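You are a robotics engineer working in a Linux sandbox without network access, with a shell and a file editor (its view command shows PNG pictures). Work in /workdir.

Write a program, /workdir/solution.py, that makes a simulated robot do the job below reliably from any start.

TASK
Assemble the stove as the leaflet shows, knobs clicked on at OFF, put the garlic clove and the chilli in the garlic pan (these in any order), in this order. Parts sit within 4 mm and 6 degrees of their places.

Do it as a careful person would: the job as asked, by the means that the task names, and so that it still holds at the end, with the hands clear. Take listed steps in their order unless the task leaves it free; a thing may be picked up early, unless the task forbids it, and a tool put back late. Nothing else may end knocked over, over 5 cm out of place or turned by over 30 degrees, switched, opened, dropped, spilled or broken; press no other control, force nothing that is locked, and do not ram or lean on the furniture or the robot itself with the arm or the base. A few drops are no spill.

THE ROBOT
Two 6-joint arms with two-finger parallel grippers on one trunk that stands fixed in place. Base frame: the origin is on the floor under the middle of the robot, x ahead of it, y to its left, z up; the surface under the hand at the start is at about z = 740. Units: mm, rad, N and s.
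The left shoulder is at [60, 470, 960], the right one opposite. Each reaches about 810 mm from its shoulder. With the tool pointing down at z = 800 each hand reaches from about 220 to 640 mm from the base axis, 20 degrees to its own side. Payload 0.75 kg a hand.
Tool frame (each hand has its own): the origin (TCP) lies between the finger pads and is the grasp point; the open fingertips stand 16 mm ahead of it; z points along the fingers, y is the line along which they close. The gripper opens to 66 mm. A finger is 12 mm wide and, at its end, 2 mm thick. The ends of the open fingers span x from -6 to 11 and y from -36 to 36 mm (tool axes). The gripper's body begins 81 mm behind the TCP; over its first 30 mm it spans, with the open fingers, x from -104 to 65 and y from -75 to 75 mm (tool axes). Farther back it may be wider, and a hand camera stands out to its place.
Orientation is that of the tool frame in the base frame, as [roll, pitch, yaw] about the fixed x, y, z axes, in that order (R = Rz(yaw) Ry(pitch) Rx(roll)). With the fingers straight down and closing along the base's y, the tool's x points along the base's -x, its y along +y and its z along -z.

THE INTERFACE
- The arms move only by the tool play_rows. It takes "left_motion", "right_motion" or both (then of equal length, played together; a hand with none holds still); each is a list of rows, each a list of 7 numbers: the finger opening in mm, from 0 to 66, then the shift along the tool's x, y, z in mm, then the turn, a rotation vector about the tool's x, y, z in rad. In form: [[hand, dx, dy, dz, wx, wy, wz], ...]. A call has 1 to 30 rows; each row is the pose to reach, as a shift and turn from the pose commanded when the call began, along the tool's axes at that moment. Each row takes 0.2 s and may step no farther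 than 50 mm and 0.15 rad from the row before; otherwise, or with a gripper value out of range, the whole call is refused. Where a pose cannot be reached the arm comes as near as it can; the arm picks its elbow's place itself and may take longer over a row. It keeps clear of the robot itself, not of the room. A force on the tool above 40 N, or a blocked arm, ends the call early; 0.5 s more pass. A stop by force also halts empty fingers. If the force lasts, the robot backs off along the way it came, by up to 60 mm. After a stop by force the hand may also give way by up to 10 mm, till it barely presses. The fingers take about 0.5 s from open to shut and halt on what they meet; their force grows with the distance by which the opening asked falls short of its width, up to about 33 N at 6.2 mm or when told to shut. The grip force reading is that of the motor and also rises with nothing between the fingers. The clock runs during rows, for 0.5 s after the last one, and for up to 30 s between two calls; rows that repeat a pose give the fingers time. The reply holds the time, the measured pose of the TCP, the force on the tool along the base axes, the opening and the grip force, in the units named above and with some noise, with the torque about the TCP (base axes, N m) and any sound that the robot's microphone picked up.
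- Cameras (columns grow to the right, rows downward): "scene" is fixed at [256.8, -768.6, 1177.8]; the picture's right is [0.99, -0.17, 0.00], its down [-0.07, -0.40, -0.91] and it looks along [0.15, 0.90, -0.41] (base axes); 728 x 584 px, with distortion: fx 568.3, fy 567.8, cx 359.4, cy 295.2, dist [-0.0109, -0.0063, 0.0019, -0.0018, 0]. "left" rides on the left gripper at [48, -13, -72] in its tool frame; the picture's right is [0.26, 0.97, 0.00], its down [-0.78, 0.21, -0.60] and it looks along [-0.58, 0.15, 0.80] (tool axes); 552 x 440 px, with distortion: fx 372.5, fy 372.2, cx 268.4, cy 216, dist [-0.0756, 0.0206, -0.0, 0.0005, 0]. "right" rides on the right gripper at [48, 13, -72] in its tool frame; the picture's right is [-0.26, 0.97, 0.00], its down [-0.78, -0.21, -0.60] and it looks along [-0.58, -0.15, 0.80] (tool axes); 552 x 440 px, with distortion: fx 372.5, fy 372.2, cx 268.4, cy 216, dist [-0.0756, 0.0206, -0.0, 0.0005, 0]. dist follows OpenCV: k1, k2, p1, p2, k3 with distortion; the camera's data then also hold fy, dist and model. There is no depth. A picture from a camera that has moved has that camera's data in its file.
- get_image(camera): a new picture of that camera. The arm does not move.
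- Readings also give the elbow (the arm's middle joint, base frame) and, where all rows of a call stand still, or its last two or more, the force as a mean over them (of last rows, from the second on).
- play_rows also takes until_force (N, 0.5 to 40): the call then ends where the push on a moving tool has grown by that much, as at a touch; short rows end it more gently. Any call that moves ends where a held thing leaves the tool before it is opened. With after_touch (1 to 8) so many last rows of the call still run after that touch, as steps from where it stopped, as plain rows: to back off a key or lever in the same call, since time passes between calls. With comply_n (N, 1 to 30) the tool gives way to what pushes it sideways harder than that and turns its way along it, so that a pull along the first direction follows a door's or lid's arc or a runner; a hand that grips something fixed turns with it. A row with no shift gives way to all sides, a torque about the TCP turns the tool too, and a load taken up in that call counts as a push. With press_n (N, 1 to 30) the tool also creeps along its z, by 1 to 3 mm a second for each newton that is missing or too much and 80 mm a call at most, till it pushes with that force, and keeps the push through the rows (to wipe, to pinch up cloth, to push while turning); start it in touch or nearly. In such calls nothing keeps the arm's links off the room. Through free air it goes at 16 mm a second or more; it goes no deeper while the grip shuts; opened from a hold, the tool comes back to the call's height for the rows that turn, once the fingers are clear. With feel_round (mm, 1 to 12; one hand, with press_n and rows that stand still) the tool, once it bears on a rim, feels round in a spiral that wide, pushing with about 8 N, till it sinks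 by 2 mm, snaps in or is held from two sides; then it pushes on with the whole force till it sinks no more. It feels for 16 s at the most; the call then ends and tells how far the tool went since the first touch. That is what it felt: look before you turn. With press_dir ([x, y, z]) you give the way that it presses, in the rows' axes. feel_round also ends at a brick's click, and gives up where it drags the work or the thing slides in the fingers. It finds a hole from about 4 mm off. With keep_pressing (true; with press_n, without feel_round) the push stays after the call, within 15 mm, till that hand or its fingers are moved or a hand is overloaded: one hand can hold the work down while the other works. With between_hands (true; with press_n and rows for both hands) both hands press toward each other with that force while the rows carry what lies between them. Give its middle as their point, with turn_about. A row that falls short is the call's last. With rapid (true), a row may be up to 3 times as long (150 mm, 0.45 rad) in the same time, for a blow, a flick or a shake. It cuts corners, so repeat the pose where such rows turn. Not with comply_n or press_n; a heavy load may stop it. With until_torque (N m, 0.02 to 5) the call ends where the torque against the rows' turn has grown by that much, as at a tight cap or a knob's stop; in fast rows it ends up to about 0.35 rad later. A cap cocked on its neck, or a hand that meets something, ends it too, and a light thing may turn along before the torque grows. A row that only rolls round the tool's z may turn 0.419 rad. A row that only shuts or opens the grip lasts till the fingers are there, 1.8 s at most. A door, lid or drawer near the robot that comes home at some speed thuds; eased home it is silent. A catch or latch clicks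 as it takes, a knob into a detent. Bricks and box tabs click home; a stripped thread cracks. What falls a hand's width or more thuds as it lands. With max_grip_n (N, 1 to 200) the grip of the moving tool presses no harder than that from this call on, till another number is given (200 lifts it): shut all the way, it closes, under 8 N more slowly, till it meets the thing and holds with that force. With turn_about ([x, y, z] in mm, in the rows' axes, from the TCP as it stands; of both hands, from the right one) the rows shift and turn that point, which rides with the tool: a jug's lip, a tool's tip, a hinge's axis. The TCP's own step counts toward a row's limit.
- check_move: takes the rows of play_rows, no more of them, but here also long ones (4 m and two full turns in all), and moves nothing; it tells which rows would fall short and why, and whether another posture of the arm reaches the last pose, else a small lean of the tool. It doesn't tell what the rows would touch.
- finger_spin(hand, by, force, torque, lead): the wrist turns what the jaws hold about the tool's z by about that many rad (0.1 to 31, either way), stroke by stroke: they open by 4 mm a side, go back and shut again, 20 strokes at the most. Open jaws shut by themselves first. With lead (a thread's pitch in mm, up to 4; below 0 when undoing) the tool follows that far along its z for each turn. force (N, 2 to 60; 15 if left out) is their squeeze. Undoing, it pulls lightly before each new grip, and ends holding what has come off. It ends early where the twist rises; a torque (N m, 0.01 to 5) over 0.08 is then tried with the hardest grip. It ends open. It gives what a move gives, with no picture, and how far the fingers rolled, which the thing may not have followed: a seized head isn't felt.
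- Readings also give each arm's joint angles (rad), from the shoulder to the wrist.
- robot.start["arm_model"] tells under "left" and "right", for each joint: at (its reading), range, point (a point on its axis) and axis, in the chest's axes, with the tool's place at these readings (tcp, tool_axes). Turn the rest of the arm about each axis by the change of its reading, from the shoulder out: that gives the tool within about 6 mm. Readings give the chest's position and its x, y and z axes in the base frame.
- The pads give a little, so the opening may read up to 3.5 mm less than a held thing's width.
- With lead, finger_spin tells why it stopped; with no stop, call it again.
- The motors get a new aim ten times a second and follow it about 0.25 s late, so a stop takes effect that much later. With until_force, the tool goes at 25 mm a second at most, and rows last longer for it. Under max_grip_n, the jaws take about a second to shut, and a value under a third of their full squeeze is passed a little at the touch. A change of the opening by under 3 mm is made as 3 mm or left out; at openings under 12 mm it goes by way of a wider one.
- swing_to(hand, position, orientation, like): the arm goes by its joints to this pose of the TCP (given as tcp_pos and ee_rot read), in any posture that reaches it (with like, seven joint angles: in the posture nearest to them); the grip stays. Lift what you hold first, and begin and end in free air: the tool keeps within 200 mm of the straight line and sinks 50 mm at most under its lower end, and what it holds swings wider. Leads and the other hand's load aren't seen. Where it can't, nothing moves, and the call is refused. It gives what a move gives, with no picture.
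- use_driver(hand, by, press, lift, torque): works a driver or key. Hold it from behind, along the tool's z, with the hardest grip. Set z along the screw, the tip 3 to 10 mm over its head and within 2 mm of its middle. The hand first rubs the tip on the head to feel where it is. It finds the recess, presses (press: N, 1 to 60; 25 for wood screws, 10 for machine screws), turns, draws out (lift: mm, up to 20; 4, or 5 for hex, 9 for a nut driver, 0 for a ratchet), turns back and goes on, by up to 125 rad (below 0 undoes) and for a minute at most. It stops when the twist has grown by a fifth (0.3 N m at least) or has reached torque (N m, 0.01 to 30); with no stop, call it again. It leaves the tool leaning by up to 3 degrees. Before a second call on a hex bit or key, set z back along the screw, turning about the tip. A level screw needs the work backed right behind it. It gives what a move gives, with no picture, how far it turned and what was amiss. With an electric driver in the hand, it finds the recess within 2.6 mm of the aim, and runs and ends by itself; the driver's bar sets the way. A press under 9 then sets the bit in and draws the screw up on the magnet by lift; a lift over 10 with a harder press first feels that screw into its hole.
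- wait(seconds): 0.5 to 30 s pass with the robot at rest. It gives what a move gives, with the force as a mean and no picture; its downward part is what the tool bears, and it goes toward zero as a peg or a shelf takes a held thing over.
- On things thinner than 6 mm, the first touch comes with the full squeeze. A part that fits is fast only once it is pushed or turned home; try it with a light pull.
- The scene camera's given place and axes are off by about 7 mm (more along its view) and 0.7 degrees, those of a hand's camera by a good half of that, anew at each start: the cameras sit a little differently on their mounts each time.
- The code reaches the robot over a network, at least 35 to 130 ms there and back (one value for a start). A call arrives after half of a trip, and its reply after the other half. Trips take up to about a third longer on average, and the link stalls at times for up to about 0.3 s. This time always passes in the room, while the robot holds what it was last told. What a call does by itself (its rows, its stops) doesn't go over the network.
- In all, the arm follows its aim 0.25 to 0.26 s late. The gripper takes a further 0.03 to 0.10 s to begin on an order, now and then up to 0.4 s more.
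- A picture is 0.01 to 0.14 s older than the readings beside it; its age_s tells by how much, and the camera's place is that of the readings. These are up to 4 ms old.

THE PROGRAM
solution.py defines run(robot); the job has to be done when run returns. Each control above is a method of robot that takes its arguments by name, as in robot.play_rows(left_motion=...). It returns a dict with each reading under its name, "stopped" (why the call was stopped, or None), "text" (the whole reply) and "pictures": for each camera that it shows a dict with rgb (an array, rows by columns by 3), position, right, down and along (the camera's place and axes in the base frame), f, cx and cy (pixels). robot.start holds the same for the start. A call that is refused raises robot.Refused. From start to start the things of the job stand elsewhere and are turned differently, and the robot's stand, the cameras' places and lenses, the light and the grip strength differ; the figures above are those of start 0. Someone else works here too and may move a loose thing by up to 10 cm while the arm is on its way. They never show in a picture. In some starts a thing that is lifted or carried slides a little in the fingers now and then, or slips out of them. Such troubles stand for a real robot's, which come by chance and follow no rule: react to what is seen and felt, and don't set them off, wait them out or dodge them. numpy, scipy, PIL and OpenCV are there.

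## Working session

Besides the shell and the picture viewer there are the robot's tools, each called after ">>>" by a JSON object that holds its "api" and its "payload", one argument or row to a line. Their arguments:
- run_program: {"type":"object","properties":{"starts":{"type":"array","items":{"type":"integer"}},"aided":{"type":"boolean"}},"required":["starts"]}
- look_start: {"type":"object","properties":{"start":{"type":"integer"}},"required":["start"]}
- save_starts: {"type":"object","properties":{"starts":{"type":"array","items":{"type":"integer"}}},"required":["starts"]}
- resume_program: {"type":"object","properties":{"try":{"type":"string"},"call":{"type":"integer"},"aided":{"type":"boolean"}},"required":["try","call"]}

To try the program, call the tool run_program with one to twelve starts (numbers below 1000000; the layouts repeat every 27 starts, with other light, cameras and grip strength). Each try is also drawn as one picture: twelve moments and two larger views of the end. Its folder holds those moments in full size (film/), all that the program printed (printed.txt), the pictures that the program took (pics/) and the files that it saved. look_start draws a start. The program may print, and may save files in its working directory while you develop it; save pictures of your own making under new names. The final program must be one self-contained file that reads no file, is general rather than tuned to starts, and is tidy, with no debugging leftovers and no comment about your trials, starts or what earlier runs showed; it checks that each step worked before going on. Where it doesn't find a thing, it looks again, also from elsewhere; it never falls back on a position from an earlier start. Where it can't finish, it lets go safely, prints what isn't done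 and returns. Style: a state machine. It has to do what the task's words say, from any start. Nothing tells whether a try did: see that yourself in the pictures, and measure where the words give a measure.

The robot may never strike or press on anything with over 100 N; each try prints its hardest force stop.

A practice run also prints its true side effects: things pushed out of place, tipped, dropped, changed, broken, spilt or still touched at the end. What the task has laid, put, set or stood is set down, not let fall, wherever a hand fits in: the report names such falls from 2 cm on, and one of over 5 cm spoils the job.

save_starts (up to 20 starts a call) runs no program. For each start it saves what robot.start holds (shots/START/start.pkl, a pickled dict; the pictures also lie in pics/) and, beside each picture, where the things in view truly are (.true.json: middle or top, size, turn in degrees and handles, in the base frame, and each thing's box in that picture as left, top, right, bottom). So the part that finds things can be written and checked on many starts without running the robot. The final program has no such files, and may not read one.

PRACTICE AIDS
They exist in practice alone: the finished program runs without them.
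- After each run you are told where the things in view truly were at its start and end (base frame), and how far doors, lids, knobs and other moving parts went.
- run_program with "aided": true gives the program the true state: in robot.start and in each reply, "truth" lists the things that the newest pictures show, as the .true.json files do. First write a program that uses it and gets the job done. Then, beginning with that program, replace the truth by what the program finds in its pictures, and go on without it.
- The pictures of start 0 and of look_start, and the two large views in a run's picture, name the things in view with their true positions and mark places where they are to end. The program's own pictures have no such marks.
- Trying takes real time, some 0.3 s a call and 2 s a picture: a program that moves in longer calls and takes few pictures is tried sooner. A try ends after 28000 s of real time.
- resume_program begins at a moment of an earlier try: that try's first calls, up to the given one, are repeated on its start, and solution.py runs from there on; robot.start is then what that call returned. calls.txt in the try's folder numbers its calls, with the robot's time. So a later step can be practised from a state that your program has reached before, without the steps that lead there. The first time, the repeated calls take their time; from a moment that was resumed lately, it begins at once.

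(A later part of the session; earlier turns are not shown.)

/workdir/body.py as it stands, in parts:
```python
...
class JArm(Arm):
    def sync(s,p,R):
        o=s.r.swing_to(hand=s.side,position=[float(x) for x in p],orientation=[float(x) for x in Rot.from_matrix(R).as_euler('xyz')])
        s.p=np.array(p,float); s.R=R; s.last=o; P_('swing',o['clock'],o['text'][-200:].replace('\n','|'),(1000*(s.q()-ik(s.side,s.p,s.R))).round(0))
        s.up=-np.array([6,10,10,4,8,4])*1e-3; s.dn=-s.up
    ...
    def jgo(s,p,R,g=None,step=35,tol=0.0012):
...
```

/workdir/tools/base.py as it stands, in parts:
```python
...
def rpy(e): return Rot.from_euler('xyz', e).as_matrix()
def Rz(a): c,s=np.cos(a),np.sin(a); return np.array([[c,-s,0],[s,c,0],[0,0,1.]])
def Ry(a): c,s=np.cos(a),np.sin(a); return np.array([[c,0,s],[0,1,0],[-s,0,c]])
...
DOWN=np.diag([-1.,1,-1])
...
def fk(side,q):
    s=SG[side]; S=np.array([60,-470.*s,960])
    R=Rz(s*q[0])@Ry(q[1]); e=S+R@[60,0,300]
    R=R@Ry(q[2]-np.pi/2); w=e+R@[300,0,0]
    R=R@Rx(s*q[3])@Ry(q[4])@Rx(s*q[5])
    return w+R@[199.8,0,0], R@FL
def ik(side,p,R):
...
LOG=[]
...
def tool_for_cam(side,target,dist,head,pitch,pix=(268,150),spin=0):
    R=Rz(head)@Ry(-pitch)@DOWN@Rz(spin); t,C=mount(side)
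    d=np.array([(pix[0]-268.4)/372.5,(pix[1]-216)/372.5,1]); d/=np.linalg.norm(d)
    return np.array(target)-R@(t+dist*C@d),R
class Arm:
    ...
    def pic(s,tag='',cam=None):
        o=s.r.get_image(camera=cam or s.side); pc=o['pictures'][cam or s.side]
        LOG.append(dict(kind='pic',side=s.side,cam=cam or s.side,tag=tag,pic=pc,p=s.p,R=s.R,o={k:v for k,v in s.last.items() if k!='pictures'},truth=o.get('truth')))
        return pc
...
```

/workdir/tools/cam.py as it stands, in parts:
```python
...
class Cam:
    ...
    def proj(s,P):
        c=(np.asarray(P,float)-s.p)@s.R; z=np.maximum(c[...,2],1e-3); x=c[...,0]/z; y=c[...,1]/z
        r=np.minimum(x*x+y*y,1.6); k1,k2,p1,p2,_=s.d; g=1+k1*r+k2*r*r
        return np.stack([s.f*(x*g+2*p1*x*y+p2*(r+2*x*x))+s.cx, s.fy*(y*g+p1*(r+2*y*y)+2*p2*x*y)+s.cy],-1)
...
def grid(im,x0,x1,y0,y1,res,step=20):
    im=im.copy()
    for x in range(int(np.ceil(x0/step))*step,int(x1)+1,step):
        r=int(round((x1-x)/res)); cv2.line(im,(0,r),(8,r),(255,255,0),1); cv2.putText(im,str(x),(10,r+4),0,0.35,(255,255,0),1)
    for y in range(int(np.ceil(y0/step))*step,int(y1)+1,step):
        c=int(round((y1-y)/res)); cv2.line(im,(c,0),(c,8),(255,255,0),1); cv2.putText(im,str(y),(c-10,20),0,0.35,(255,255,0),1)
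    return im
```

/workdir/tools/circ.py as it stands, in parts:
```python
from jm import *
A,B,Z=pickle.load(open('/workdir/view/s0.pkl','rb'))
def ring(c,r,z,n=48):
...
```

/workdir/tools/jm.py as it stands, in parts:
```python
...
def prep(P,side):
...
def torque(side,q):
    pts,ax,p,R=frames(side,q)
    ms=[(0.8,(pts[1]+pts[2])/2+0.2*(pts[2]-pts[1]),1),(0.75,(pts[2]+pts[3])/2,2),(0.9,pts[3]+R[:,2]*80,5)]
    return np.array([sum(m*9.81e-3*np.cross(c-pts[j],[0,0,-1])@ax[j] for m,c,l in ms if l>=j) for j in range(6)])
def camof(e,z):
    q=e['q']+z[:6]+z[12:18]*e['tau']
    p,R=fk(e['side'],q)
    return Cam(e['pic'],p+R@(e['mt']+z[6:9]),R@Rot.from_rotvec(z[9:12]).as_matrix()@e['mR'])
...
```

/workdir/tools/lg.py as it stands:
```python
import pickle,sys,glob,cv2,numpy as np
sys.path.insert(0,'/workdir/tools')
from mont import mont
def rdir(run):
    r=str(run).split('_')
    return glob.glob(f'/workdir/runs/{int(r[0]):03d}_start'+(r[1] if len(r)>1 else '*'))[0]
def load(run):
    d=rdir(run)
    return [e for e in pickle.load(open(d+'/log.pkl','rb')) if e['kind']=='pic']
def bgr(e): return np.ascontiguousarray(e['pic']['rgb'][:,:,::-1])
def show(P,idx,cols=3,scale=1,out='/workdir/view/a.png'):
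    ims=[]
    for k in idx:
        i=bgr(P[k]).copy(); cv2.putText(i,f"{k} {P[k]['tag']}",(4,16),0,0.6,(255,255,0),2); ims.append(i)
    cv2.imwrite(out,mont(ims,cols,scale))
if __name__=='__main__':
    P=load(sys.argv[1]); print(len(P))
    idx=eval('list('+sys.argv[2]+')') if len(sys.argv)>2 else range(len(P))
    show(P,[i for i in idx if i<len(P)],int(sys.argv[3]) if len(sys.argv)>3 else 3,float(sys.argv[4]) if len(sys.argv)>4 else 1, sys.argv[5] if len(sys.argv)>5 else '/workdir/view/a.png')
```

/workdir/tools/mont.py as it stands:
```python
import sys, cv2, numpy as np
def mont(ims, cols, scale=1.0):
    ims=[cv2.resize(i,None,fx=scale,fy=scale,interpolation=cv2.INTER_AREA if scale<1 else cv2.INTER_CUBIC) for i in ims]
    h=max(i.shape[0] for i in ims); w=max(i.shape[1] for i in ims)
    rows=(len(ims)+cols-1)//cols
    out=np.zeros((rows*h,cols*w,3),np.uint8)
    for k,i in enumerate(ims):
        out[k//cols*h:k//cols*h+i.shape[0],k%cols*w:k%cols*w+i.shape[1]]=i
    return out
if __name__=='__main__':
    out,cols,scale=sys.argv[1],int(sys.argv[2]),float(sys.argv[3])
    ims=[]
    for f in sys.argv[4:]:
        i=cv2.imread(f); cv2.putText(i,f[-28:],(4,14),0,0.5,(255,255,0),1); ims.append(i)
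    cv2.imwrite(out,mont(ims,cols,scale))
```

View /workdir/view/a.png

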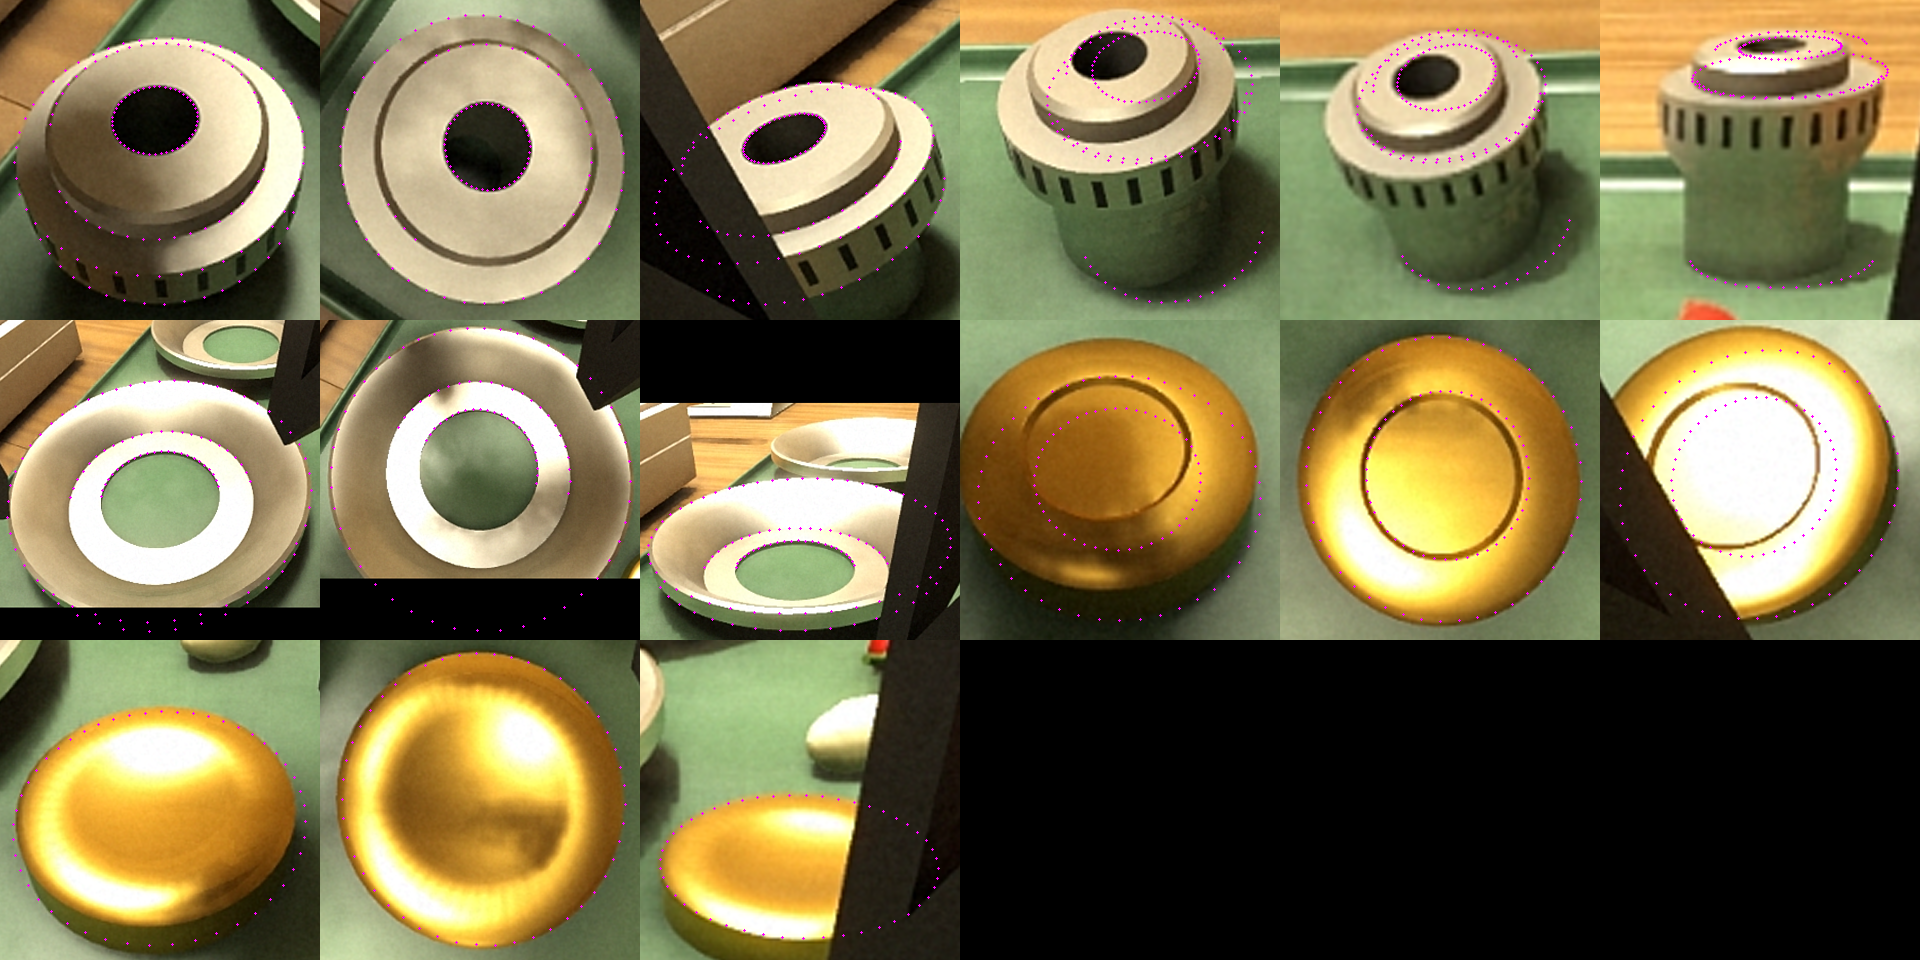

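```bash
cd /workdir
cat > body2.py <<'E'
def run2(robot):
    L=JArm(robot,'left'); R=JArm(robot,'right')
    R.sync([330,-300,1000],DOWN); L.sync([360,200,1000],DOWN)
    c=np.array([429,287,810.])
    for y in (-130,130):
        for x,dist,head,pitch in ((0,330,-0.7,-0.1),(0,300,0.5,-0.3),(-60,230,0,-0.5),(0,260,0,0.2)):
            p,Rr=tool_for_cam('left',c+[x,y,0],dist,head,pitch,(268,170))
            if L.jgo(p,Rr): L.pic('stove')
    L.jgo([500,300,980],DOWN)
    for tgt,dist,head,pitch,pix in (([717,257,770],280,-0.3,0.2,(268,150)),([717,200,770],230,-0.3,0.5,(268,120)),([717,150,770],260,-0.5,0.5,(268,120)),([717,257,770],260,-1.2,0.3,(268,150)),([717,257,770],200,-0.3,0.2,(268,120))):
        p,Rr=tool_for_cam('left',tgt,dist,head,pitch,pix)
        if p[2]>850 and L.jgo(p,Rr): L.pic('pan')
    L.jgo([620,260,950],Ry(-0.5)@DOWN)
    for p,h,pt in (([730,200,880],-0.3,0.75),([740,190,860],-0.3,0.8),([750,200,850],-0.3,0.9),([750,180,850],-0.3,1.0),([750,220,850],-0.4,1.0),([755,200,840],-0.35,1.05),([740,290,850],-0.2,0.9)):
        if L.jgo(p,Rz(h)@Ry(-pt)@DOWN): L.pic('leaflet')
    L.jgo([620,260,950],Ry(-0.5)@DOWN); L.jgo([420,600,950],DOWN)
    for tgt,dist,head,pitch in (([397,679,770],200,0.3,-0.5),([397,679,770],200,0.9,-0.2),([420,679,770],180,0.3,0.35),([605,669,770],200,0.0,0.5),([605,669,770],170,0.6,0.4),([520,669,770],150,0.3,0.1)):
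        p,Rr=tool_for_cam('left',tgt,dist,head,pitch,(268,140))
        if p[2]>805 and L.jgo(p,Rr): L.pic('support')
    L.jgo([400,500,980],DOWN); L.jgo([330,260,1000],DOWN)
    L.jgo([330,260,930],Rz(-1.57)@Ry(-0.9)@DOWN); L.jgo([330,200,930],Rz(-1.57)@Ry(-0.9)@DOWN)
    R.jgo([330,-60,880],DOWN)
    for h,g in ((0,66),(0,10),(0.8,10),(1.57,10),(1.57,66),(2.4,66),(3.0,66),(-1.57,66)):
        if R.jgo([330,-60,880],Rz(h)@DOWN,g=g):
            R.jgo([330,-60,880],Rz(h)@DOWN); L.pic('gripper %s %s'%(h,g)); LOG[-1]['other']=R.last['right_tcp_pos'],R.last['right_ee_rot']
    R.jgo([330,-60,880],DOWN)
E
sed '/^def run2/,$d' body.py > body1.py; cat tools/base.py body1.py body2.py > solution.py
```

```text
(no output)
```

>>> {"api": "run_program", "payload": {
  "starts": [0],
  "aided": true
}}

```text
start 0: the program ran to its end; ended at 98 s after 84 calls; force stops 0; side effects: none; picture: runs/006_start0/film.png
truly, at the start (base frame, mm): table stove body middle [429.0, 287.0, 780.0], turned -89.0 degrees; drip bowl middle [627.0, -80.0, 757.0], turned -91.0 degrees; large burner head middle [330.0, -31.0, 766.0], turned -91.0 degrees; large burner cap middle [430.0, -194.0, 749.0], turned -91.0 degrees; pan support middle [605.0, 669.0, 761.0], turned -93.0 degrees; drip bowl middle [455.0, -78.0, 757.0], turned -91.0 degrees; small burner head middle [665.0, -200.0, 766.0], turned -91.0 degrees; small burner cap middle [329.0, -111.0, 749.0], turned -91.0 degrees; pan support middle [397.0, 679.0, 761.0], turned -93.0 degrees; stirring spoon middle [575.0, -262.0, 757.0], turned -91.0 degrees; garlic pan middle [717.0, 193.0, 770.0], turned -91.0 degrees; stove knob middle [328.0, -186.0, 756.0], turned -66.0 degrees; stove knob middle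 [327.0, -251.0, 756.0], turned -131.0 degrees; garlic clove middle [501.0, -198.0, 753.0], turned -21.0 degrees; pan top [717.0, 257.0, 744.0], turned -91.0 degrees; chilli middle [586.0, -198.0, 752.0], turned 4.0 degrees
truly, at the end (base frame, mm): table stove body middle [429.0, 287.0, 780.0], turned -89.0 degrees; drip bowl middle [627.0, -80.0, 757.0], turned -91.0 degrees; large burner head middle [330.0, -31.0, 766.0], turned -91.0 degrees; large burner cap middle [430.0, -194.0, 749.0], turned -91.0 degrees; pan support middle [605.0, 669.0, 761.0], turned -93.0 degrees; drip bowl middle [455.0, -78.0, 757.0], turned -91.0 degrees; small burner head middle [665.0, -200.0, 766.0], turned -91.0 degrees; small burner cap middle [329.0, -111.0, 749.0], turned -91.0 degrees; pan support middle [397.0, 679.0, 761.0], turned -93.0 degrees; stirring spoon middle [575.0, -262.0, 757.0], turned -91.0 degrees; garlic pan middle [717.0, 193.0, 770.0], turned -91.0 degrees; stove knob middle [328.0, -186.0, 756.0], turned -66.0 degrees; stove knob middle [327.0, -251.0, 756.0], turned -131.0 degrees; garlic clove middle [501.0, -198.0, 753.0], turned -21.0 degrees; pan top [717.0, 257.0, 744.0], turned -91.0 degrees; chilli middle [586.0, -198.0, 752.0], turned 4.0 degrees
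```

```bash
cd /workdir; grep -c unreach runs/006_start0/out.txt; python3 tools/lg.py 6 "range(8,40)" 6 0.6
```

```text
2
32
```

View /workdir/view/a.png

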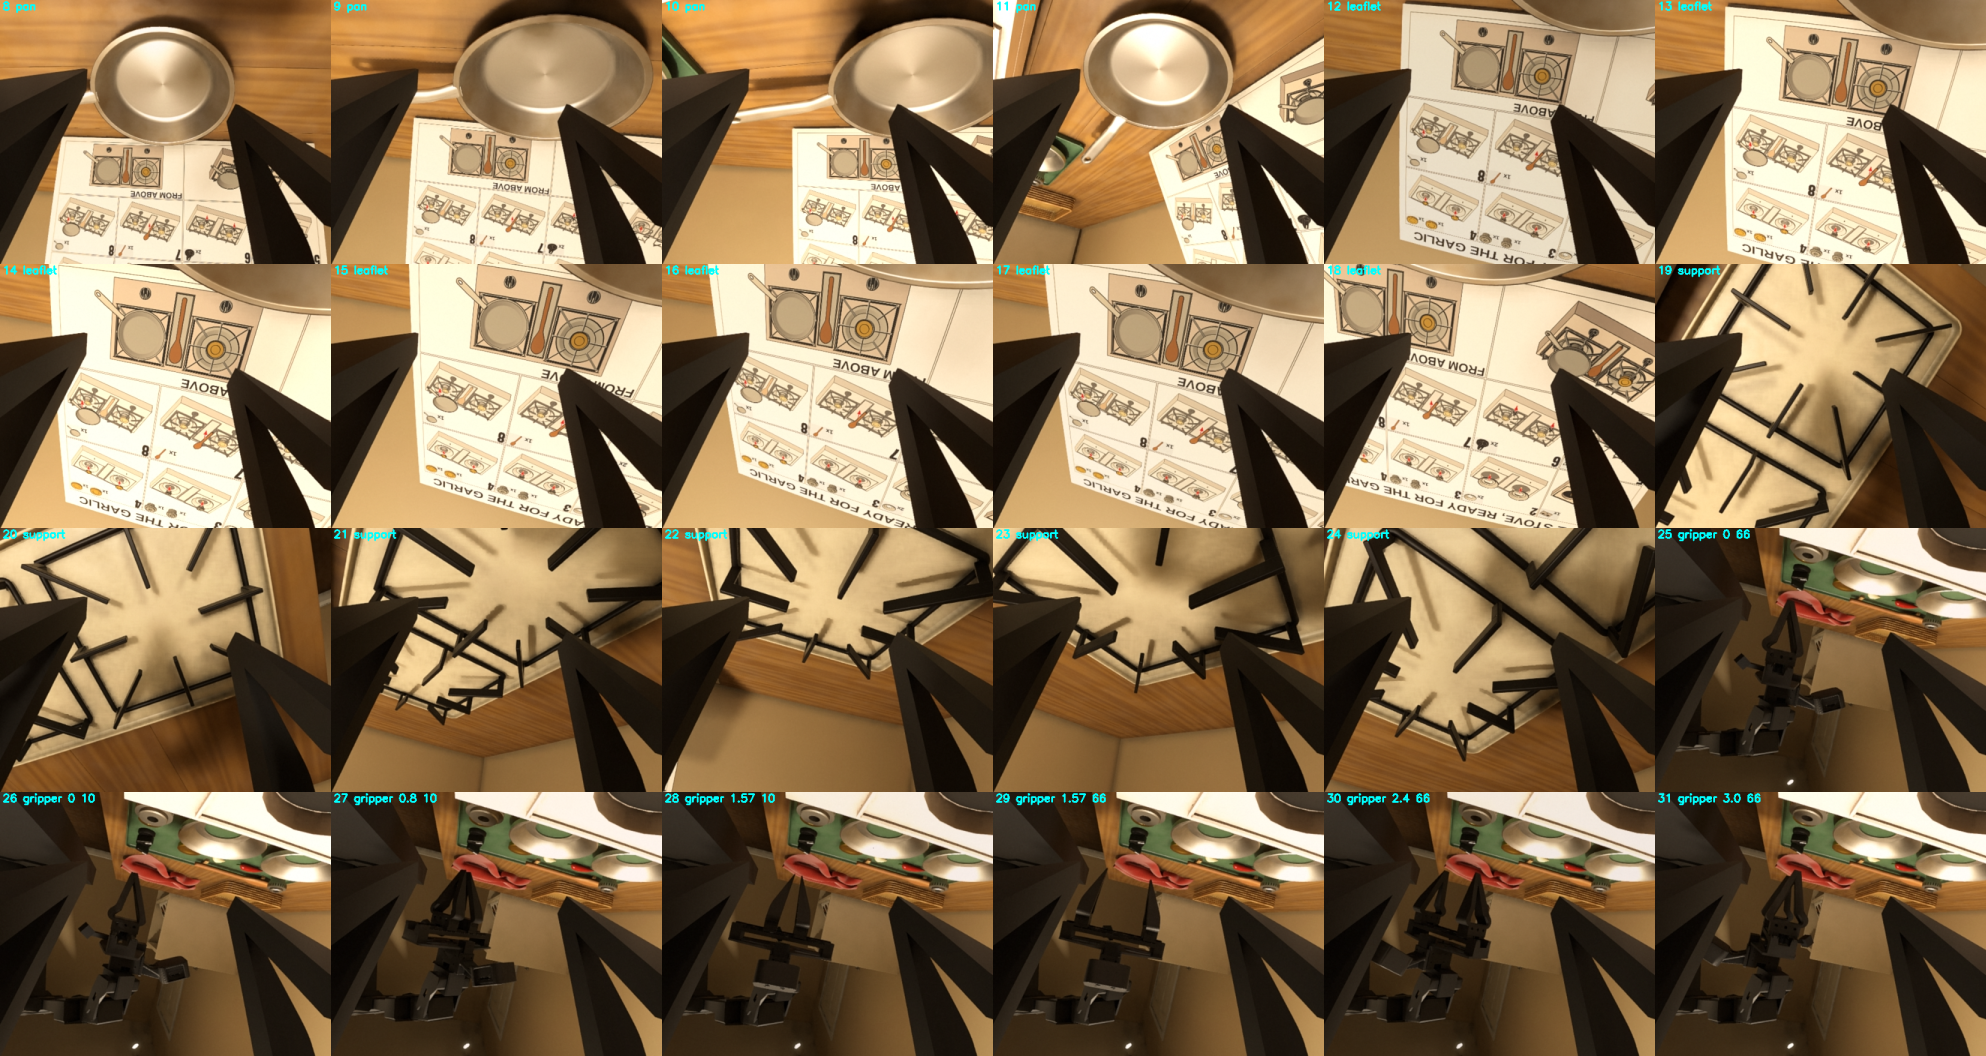

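```bash
cd /workdir; cat > tools/leaf.py <<'E'
from jm import *
A,B,Z=pickle.load(open('/workdir/view/s0.pkl','rb'))
C=load(6)
for e in prep(C,'left'): e['tau']=torque('left',e['q']); e['ct']=camof(e,Z['left']); del e['I']
pickle.dump(C,open('/workdir/view/s6.pkl','wb'))
def und(e):
    c=e['c']; K=np.array([[c.f,0,c.cx],[0,c.fy,c.cy],[0,0,1]]); return cv2.undistort(bgr(e),K,c.d)
im=und(C[17]); cv2.imwrite('/workdir/view/b.png',cv2.resize(im[0:220,130:450],None,fx=3,fy=3,interpolation=cv2.INTER_CUBIC))
ims=[]
for k,ax in ((25,0),(29,1),(28,1)):
    e=C[k]; p,r=e['other']; q=ik('right',np.array(p),rpy(r)); p,R=fk('right',q+Z['right'][:6]); p=p+[-5,-3.5,0]
    us=np.arange(-130,130,0.5); zs=np.arange(-230,30,0.5)
    P=p+us[None,:,None]*R[:,ax]+zs[:,None,None]*R[:,2]
    uv=e['ct'].proj(P).astype(np.float32); im=cv2.remap(bgr(e),uv[...,0],uv[...,1],cv2.INTER_CUBIC); im=(255*np.clip(im/140.,0,1)**0.7).astype(np.uint8)
    for u in range(-120,130,20): cv2.line(im,((u+130)*2,0),((u+130)*2,520),(90,90,0),1); cv2.putText(im,str(u),((u+130)*2-12,515),0,0.35,(255,255,0))
    for z in range(-220,30,20): cv2.line(im,(0,(z+230)*2),(520,(z+230)*2),(90,90,0),1); cv2.putText(im,str(z),(0,(z+230)*2),0,0.35,(255,255,0))
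    ims.append(im)
cv2.imwrite('/workdir/view/a.png',mont(ims,3))
E
cd tools; python3 leaf.py
```

```text
(no output)
```

View /workdir/view/a.png

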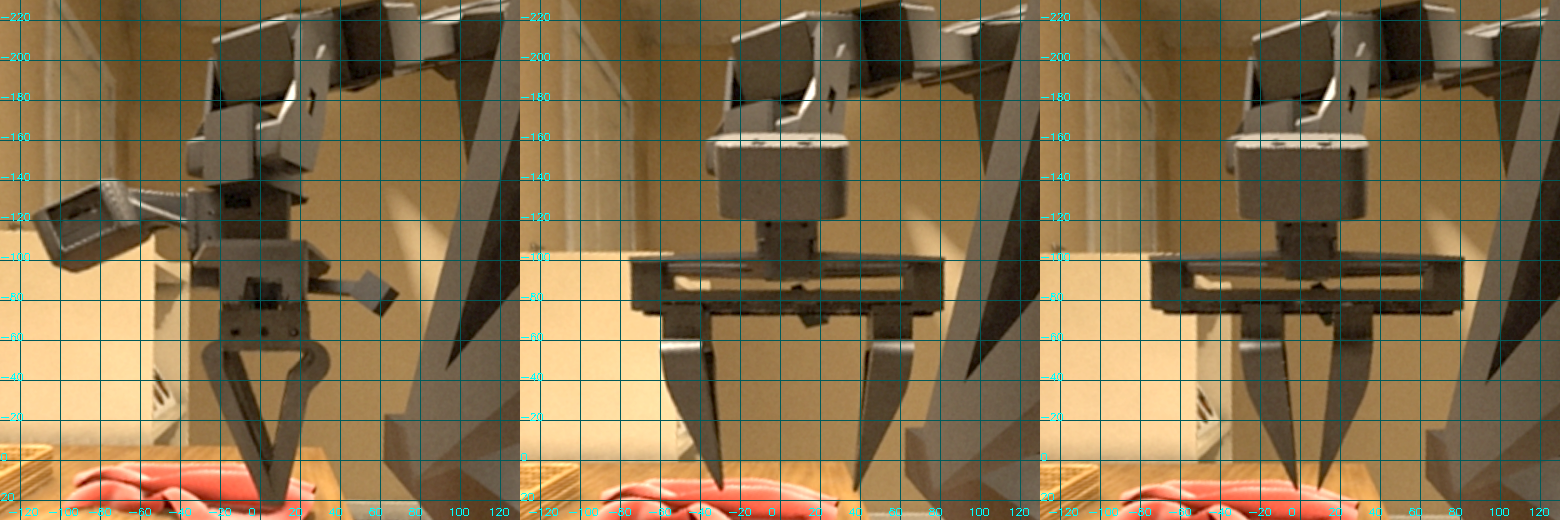

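View /workdir/view/b.png

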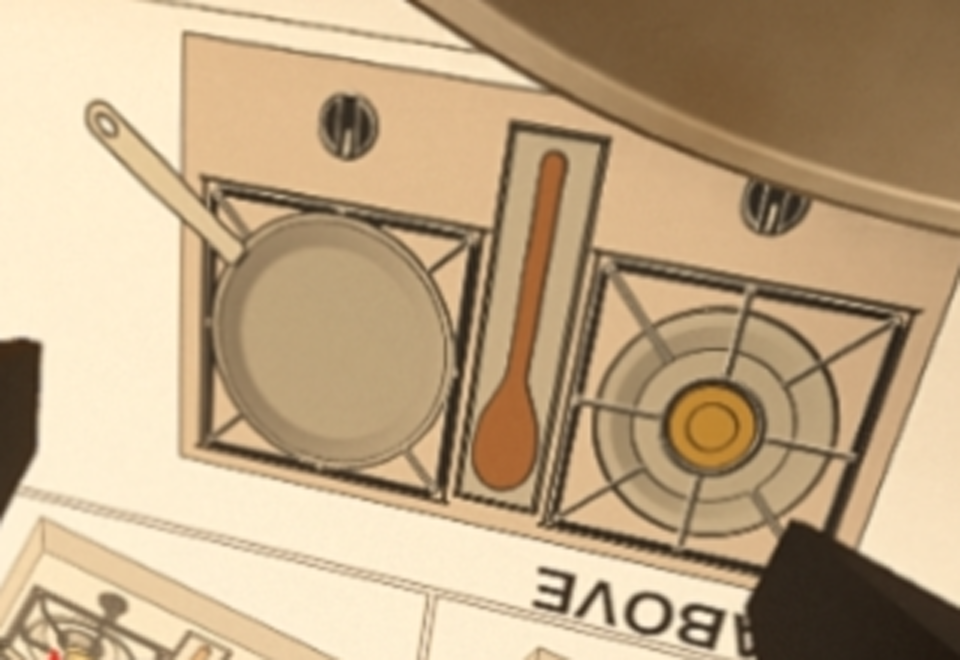

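```bash
cd /workdir; cat > tools/leaf2.py <<'E'
from jm import *
C=pickle.load(open('/workdir/view/s6.pkl','rb'))
def und(e):
    c=e['c']; K=np.array([[c.f,0,c.cx],[0,c.fy,c.cy],[0,0,1]]); return cv2.undistort(bgr(e),K,c.d)
res=0.5
def topx(P): P=np.array(P,float); return np.c_[(260-P[:,1])/res,(160-P[:,0])/res]
src=(np.array([(184,32),(179,456),(347,127),(773,205),(713,427)])-1)/3+[130,0]
H=cv2.findHomography(topx([(-140,-240),(140,-240),(-104,-130),(-104,130),(35,130)]),src)[0]
size=(1220,680)
ref=cv2.warpPerspective(und(C[17]),H,size,flags=cv2.WARP_INVERSE_MAP|cv2.INTER_CUBIC)
sift=cv2.SIFT_create(); k0,d0=sift.detectAndCompute(cv2.resize(und(C[17]),None,fx=2,fy=2),None)
ims=[]
for k in (12,13,14,15,16):
    u=und(C[k]); k1,d1=sift.detectAndCompute(cv2.resize(u,None,fx=2,fy=2),None)
    m=[a for a,b in cv2.BFMatcher().knnMatch(d0,d1,2) if a.distance<0.7*b.distance]
    G=cv2.findHomography((np.array([k0[a.queryIdx].pt for a in m])-.5)/2,(np.array([k1[a.trainIdx].pt for a in m])-.5)/2,cv2.RANSAC,0.7)[0]
    ims.append(cv2.warpPerspective(u,G@H,size,flags=cv2.WARP_INVERSE_MAP|cv2.INTER_CUBIC))
med=np.median(np.array(ims+[ref]),0).astype(np.uint8)
g=cv2.GaussianBlur(med.mean(2),(0,0),1.5)
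def line(a,b):
    a,b=topx([a,b]); t=(b-a)/np.linalg.norm(b-a); n=np.array([-t[1],t[0]]); pts=[]
    for s in np.linspace(0.03,0.97,60):
        p=a+(b-a)*s; o=np.arange(-14,14,0.25); v=map_coordinates(g,[p[1]+o*n[1],p[0]+o*n[0]],order=1); c=v[:-16]+v[16:]-2*v[8:-8]; pts.append(p+n*o[8:-8][c.argmax()])
    vx,vy,x,y=cv2.fitLine(np.float32(pts),cv2.DIST_L1,0,0.01,0.01).ravel(); return np.cross([x,y,1],[x+vx,y+vy,1])
cs=[(140,240),(140,-240),(-140,-240),(-140,240)]; L=[line(cs[i-1],cs[i]) for i in range(4)]
got=np.array([np.cross(L[i],L[(i+1)%4]) for i in range(4)]); got=got[:,:2]/got[:,2:]
print(got-topx(cs))
out=cv2.warpPerspective(med,cv2.getPerspectiveTransform(np.float32(got),np.float32(topx(cs))),size,flags=cv2.INTER_CUBIC)
hsv=cv2.cvtColor(out,cv2.COLOR_BGR2HSV); m=(hsv[...,1]>140)&(hsv[...,0]<16); m[:,:440]=0; m[:,600:]=0; m[:40]=0; m[600:]=0
r,c=np.nonzero(m); print('spoon x',160-r.max()*res,160-r.min()*res,'y',260-c.mean()*res, np.polyfit(160-r*res,260-c*res,1))
out=cv2.resize(out,None,fx=1.4,fy=1.4,interpolation=cv2.INTER_CUBIC); k=1.4
def px(p): return tuple((topx([p])[0]*k).round().astype(int))
for y in (130,-130): cv2.drawMarker(out,px((35,y)),(255,0,255),cv2.MARKER_CROSS,14); cv2.drawMarker(out,px((-104,y)),(255,0,255),cv2.MARKER_CROSS,14)
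for a in np.arange(0,6.28,0.1): cv2.circle(out,px((35+87*np.cos(a),-130+87*np.sin(a))),1,(255,0,255),-1)
for d in (-125,-130,-135):
    for r in range(90,216,25): cv2.circle(out,px((35+r*np.cos(np.radians(d)),-130+r*np.sin(np.radians(d)))),2,(255,0,0) if d==-130 else (0,160,0),-1)
cv2.imwrite('/workdir/view/a.png',grid(out,-180,160,-350,260,res/k,20))
E
cd tools; python3 leaf2.py
```

```text
[[ 3.138 -2.167]
 [-2.544  0.669]
 [ 0.087  0.502]
 [-5.776  5.867]]
spoon x -109.5 115.0 y -0.5958995771104583 [-0.002 -0.535]
```

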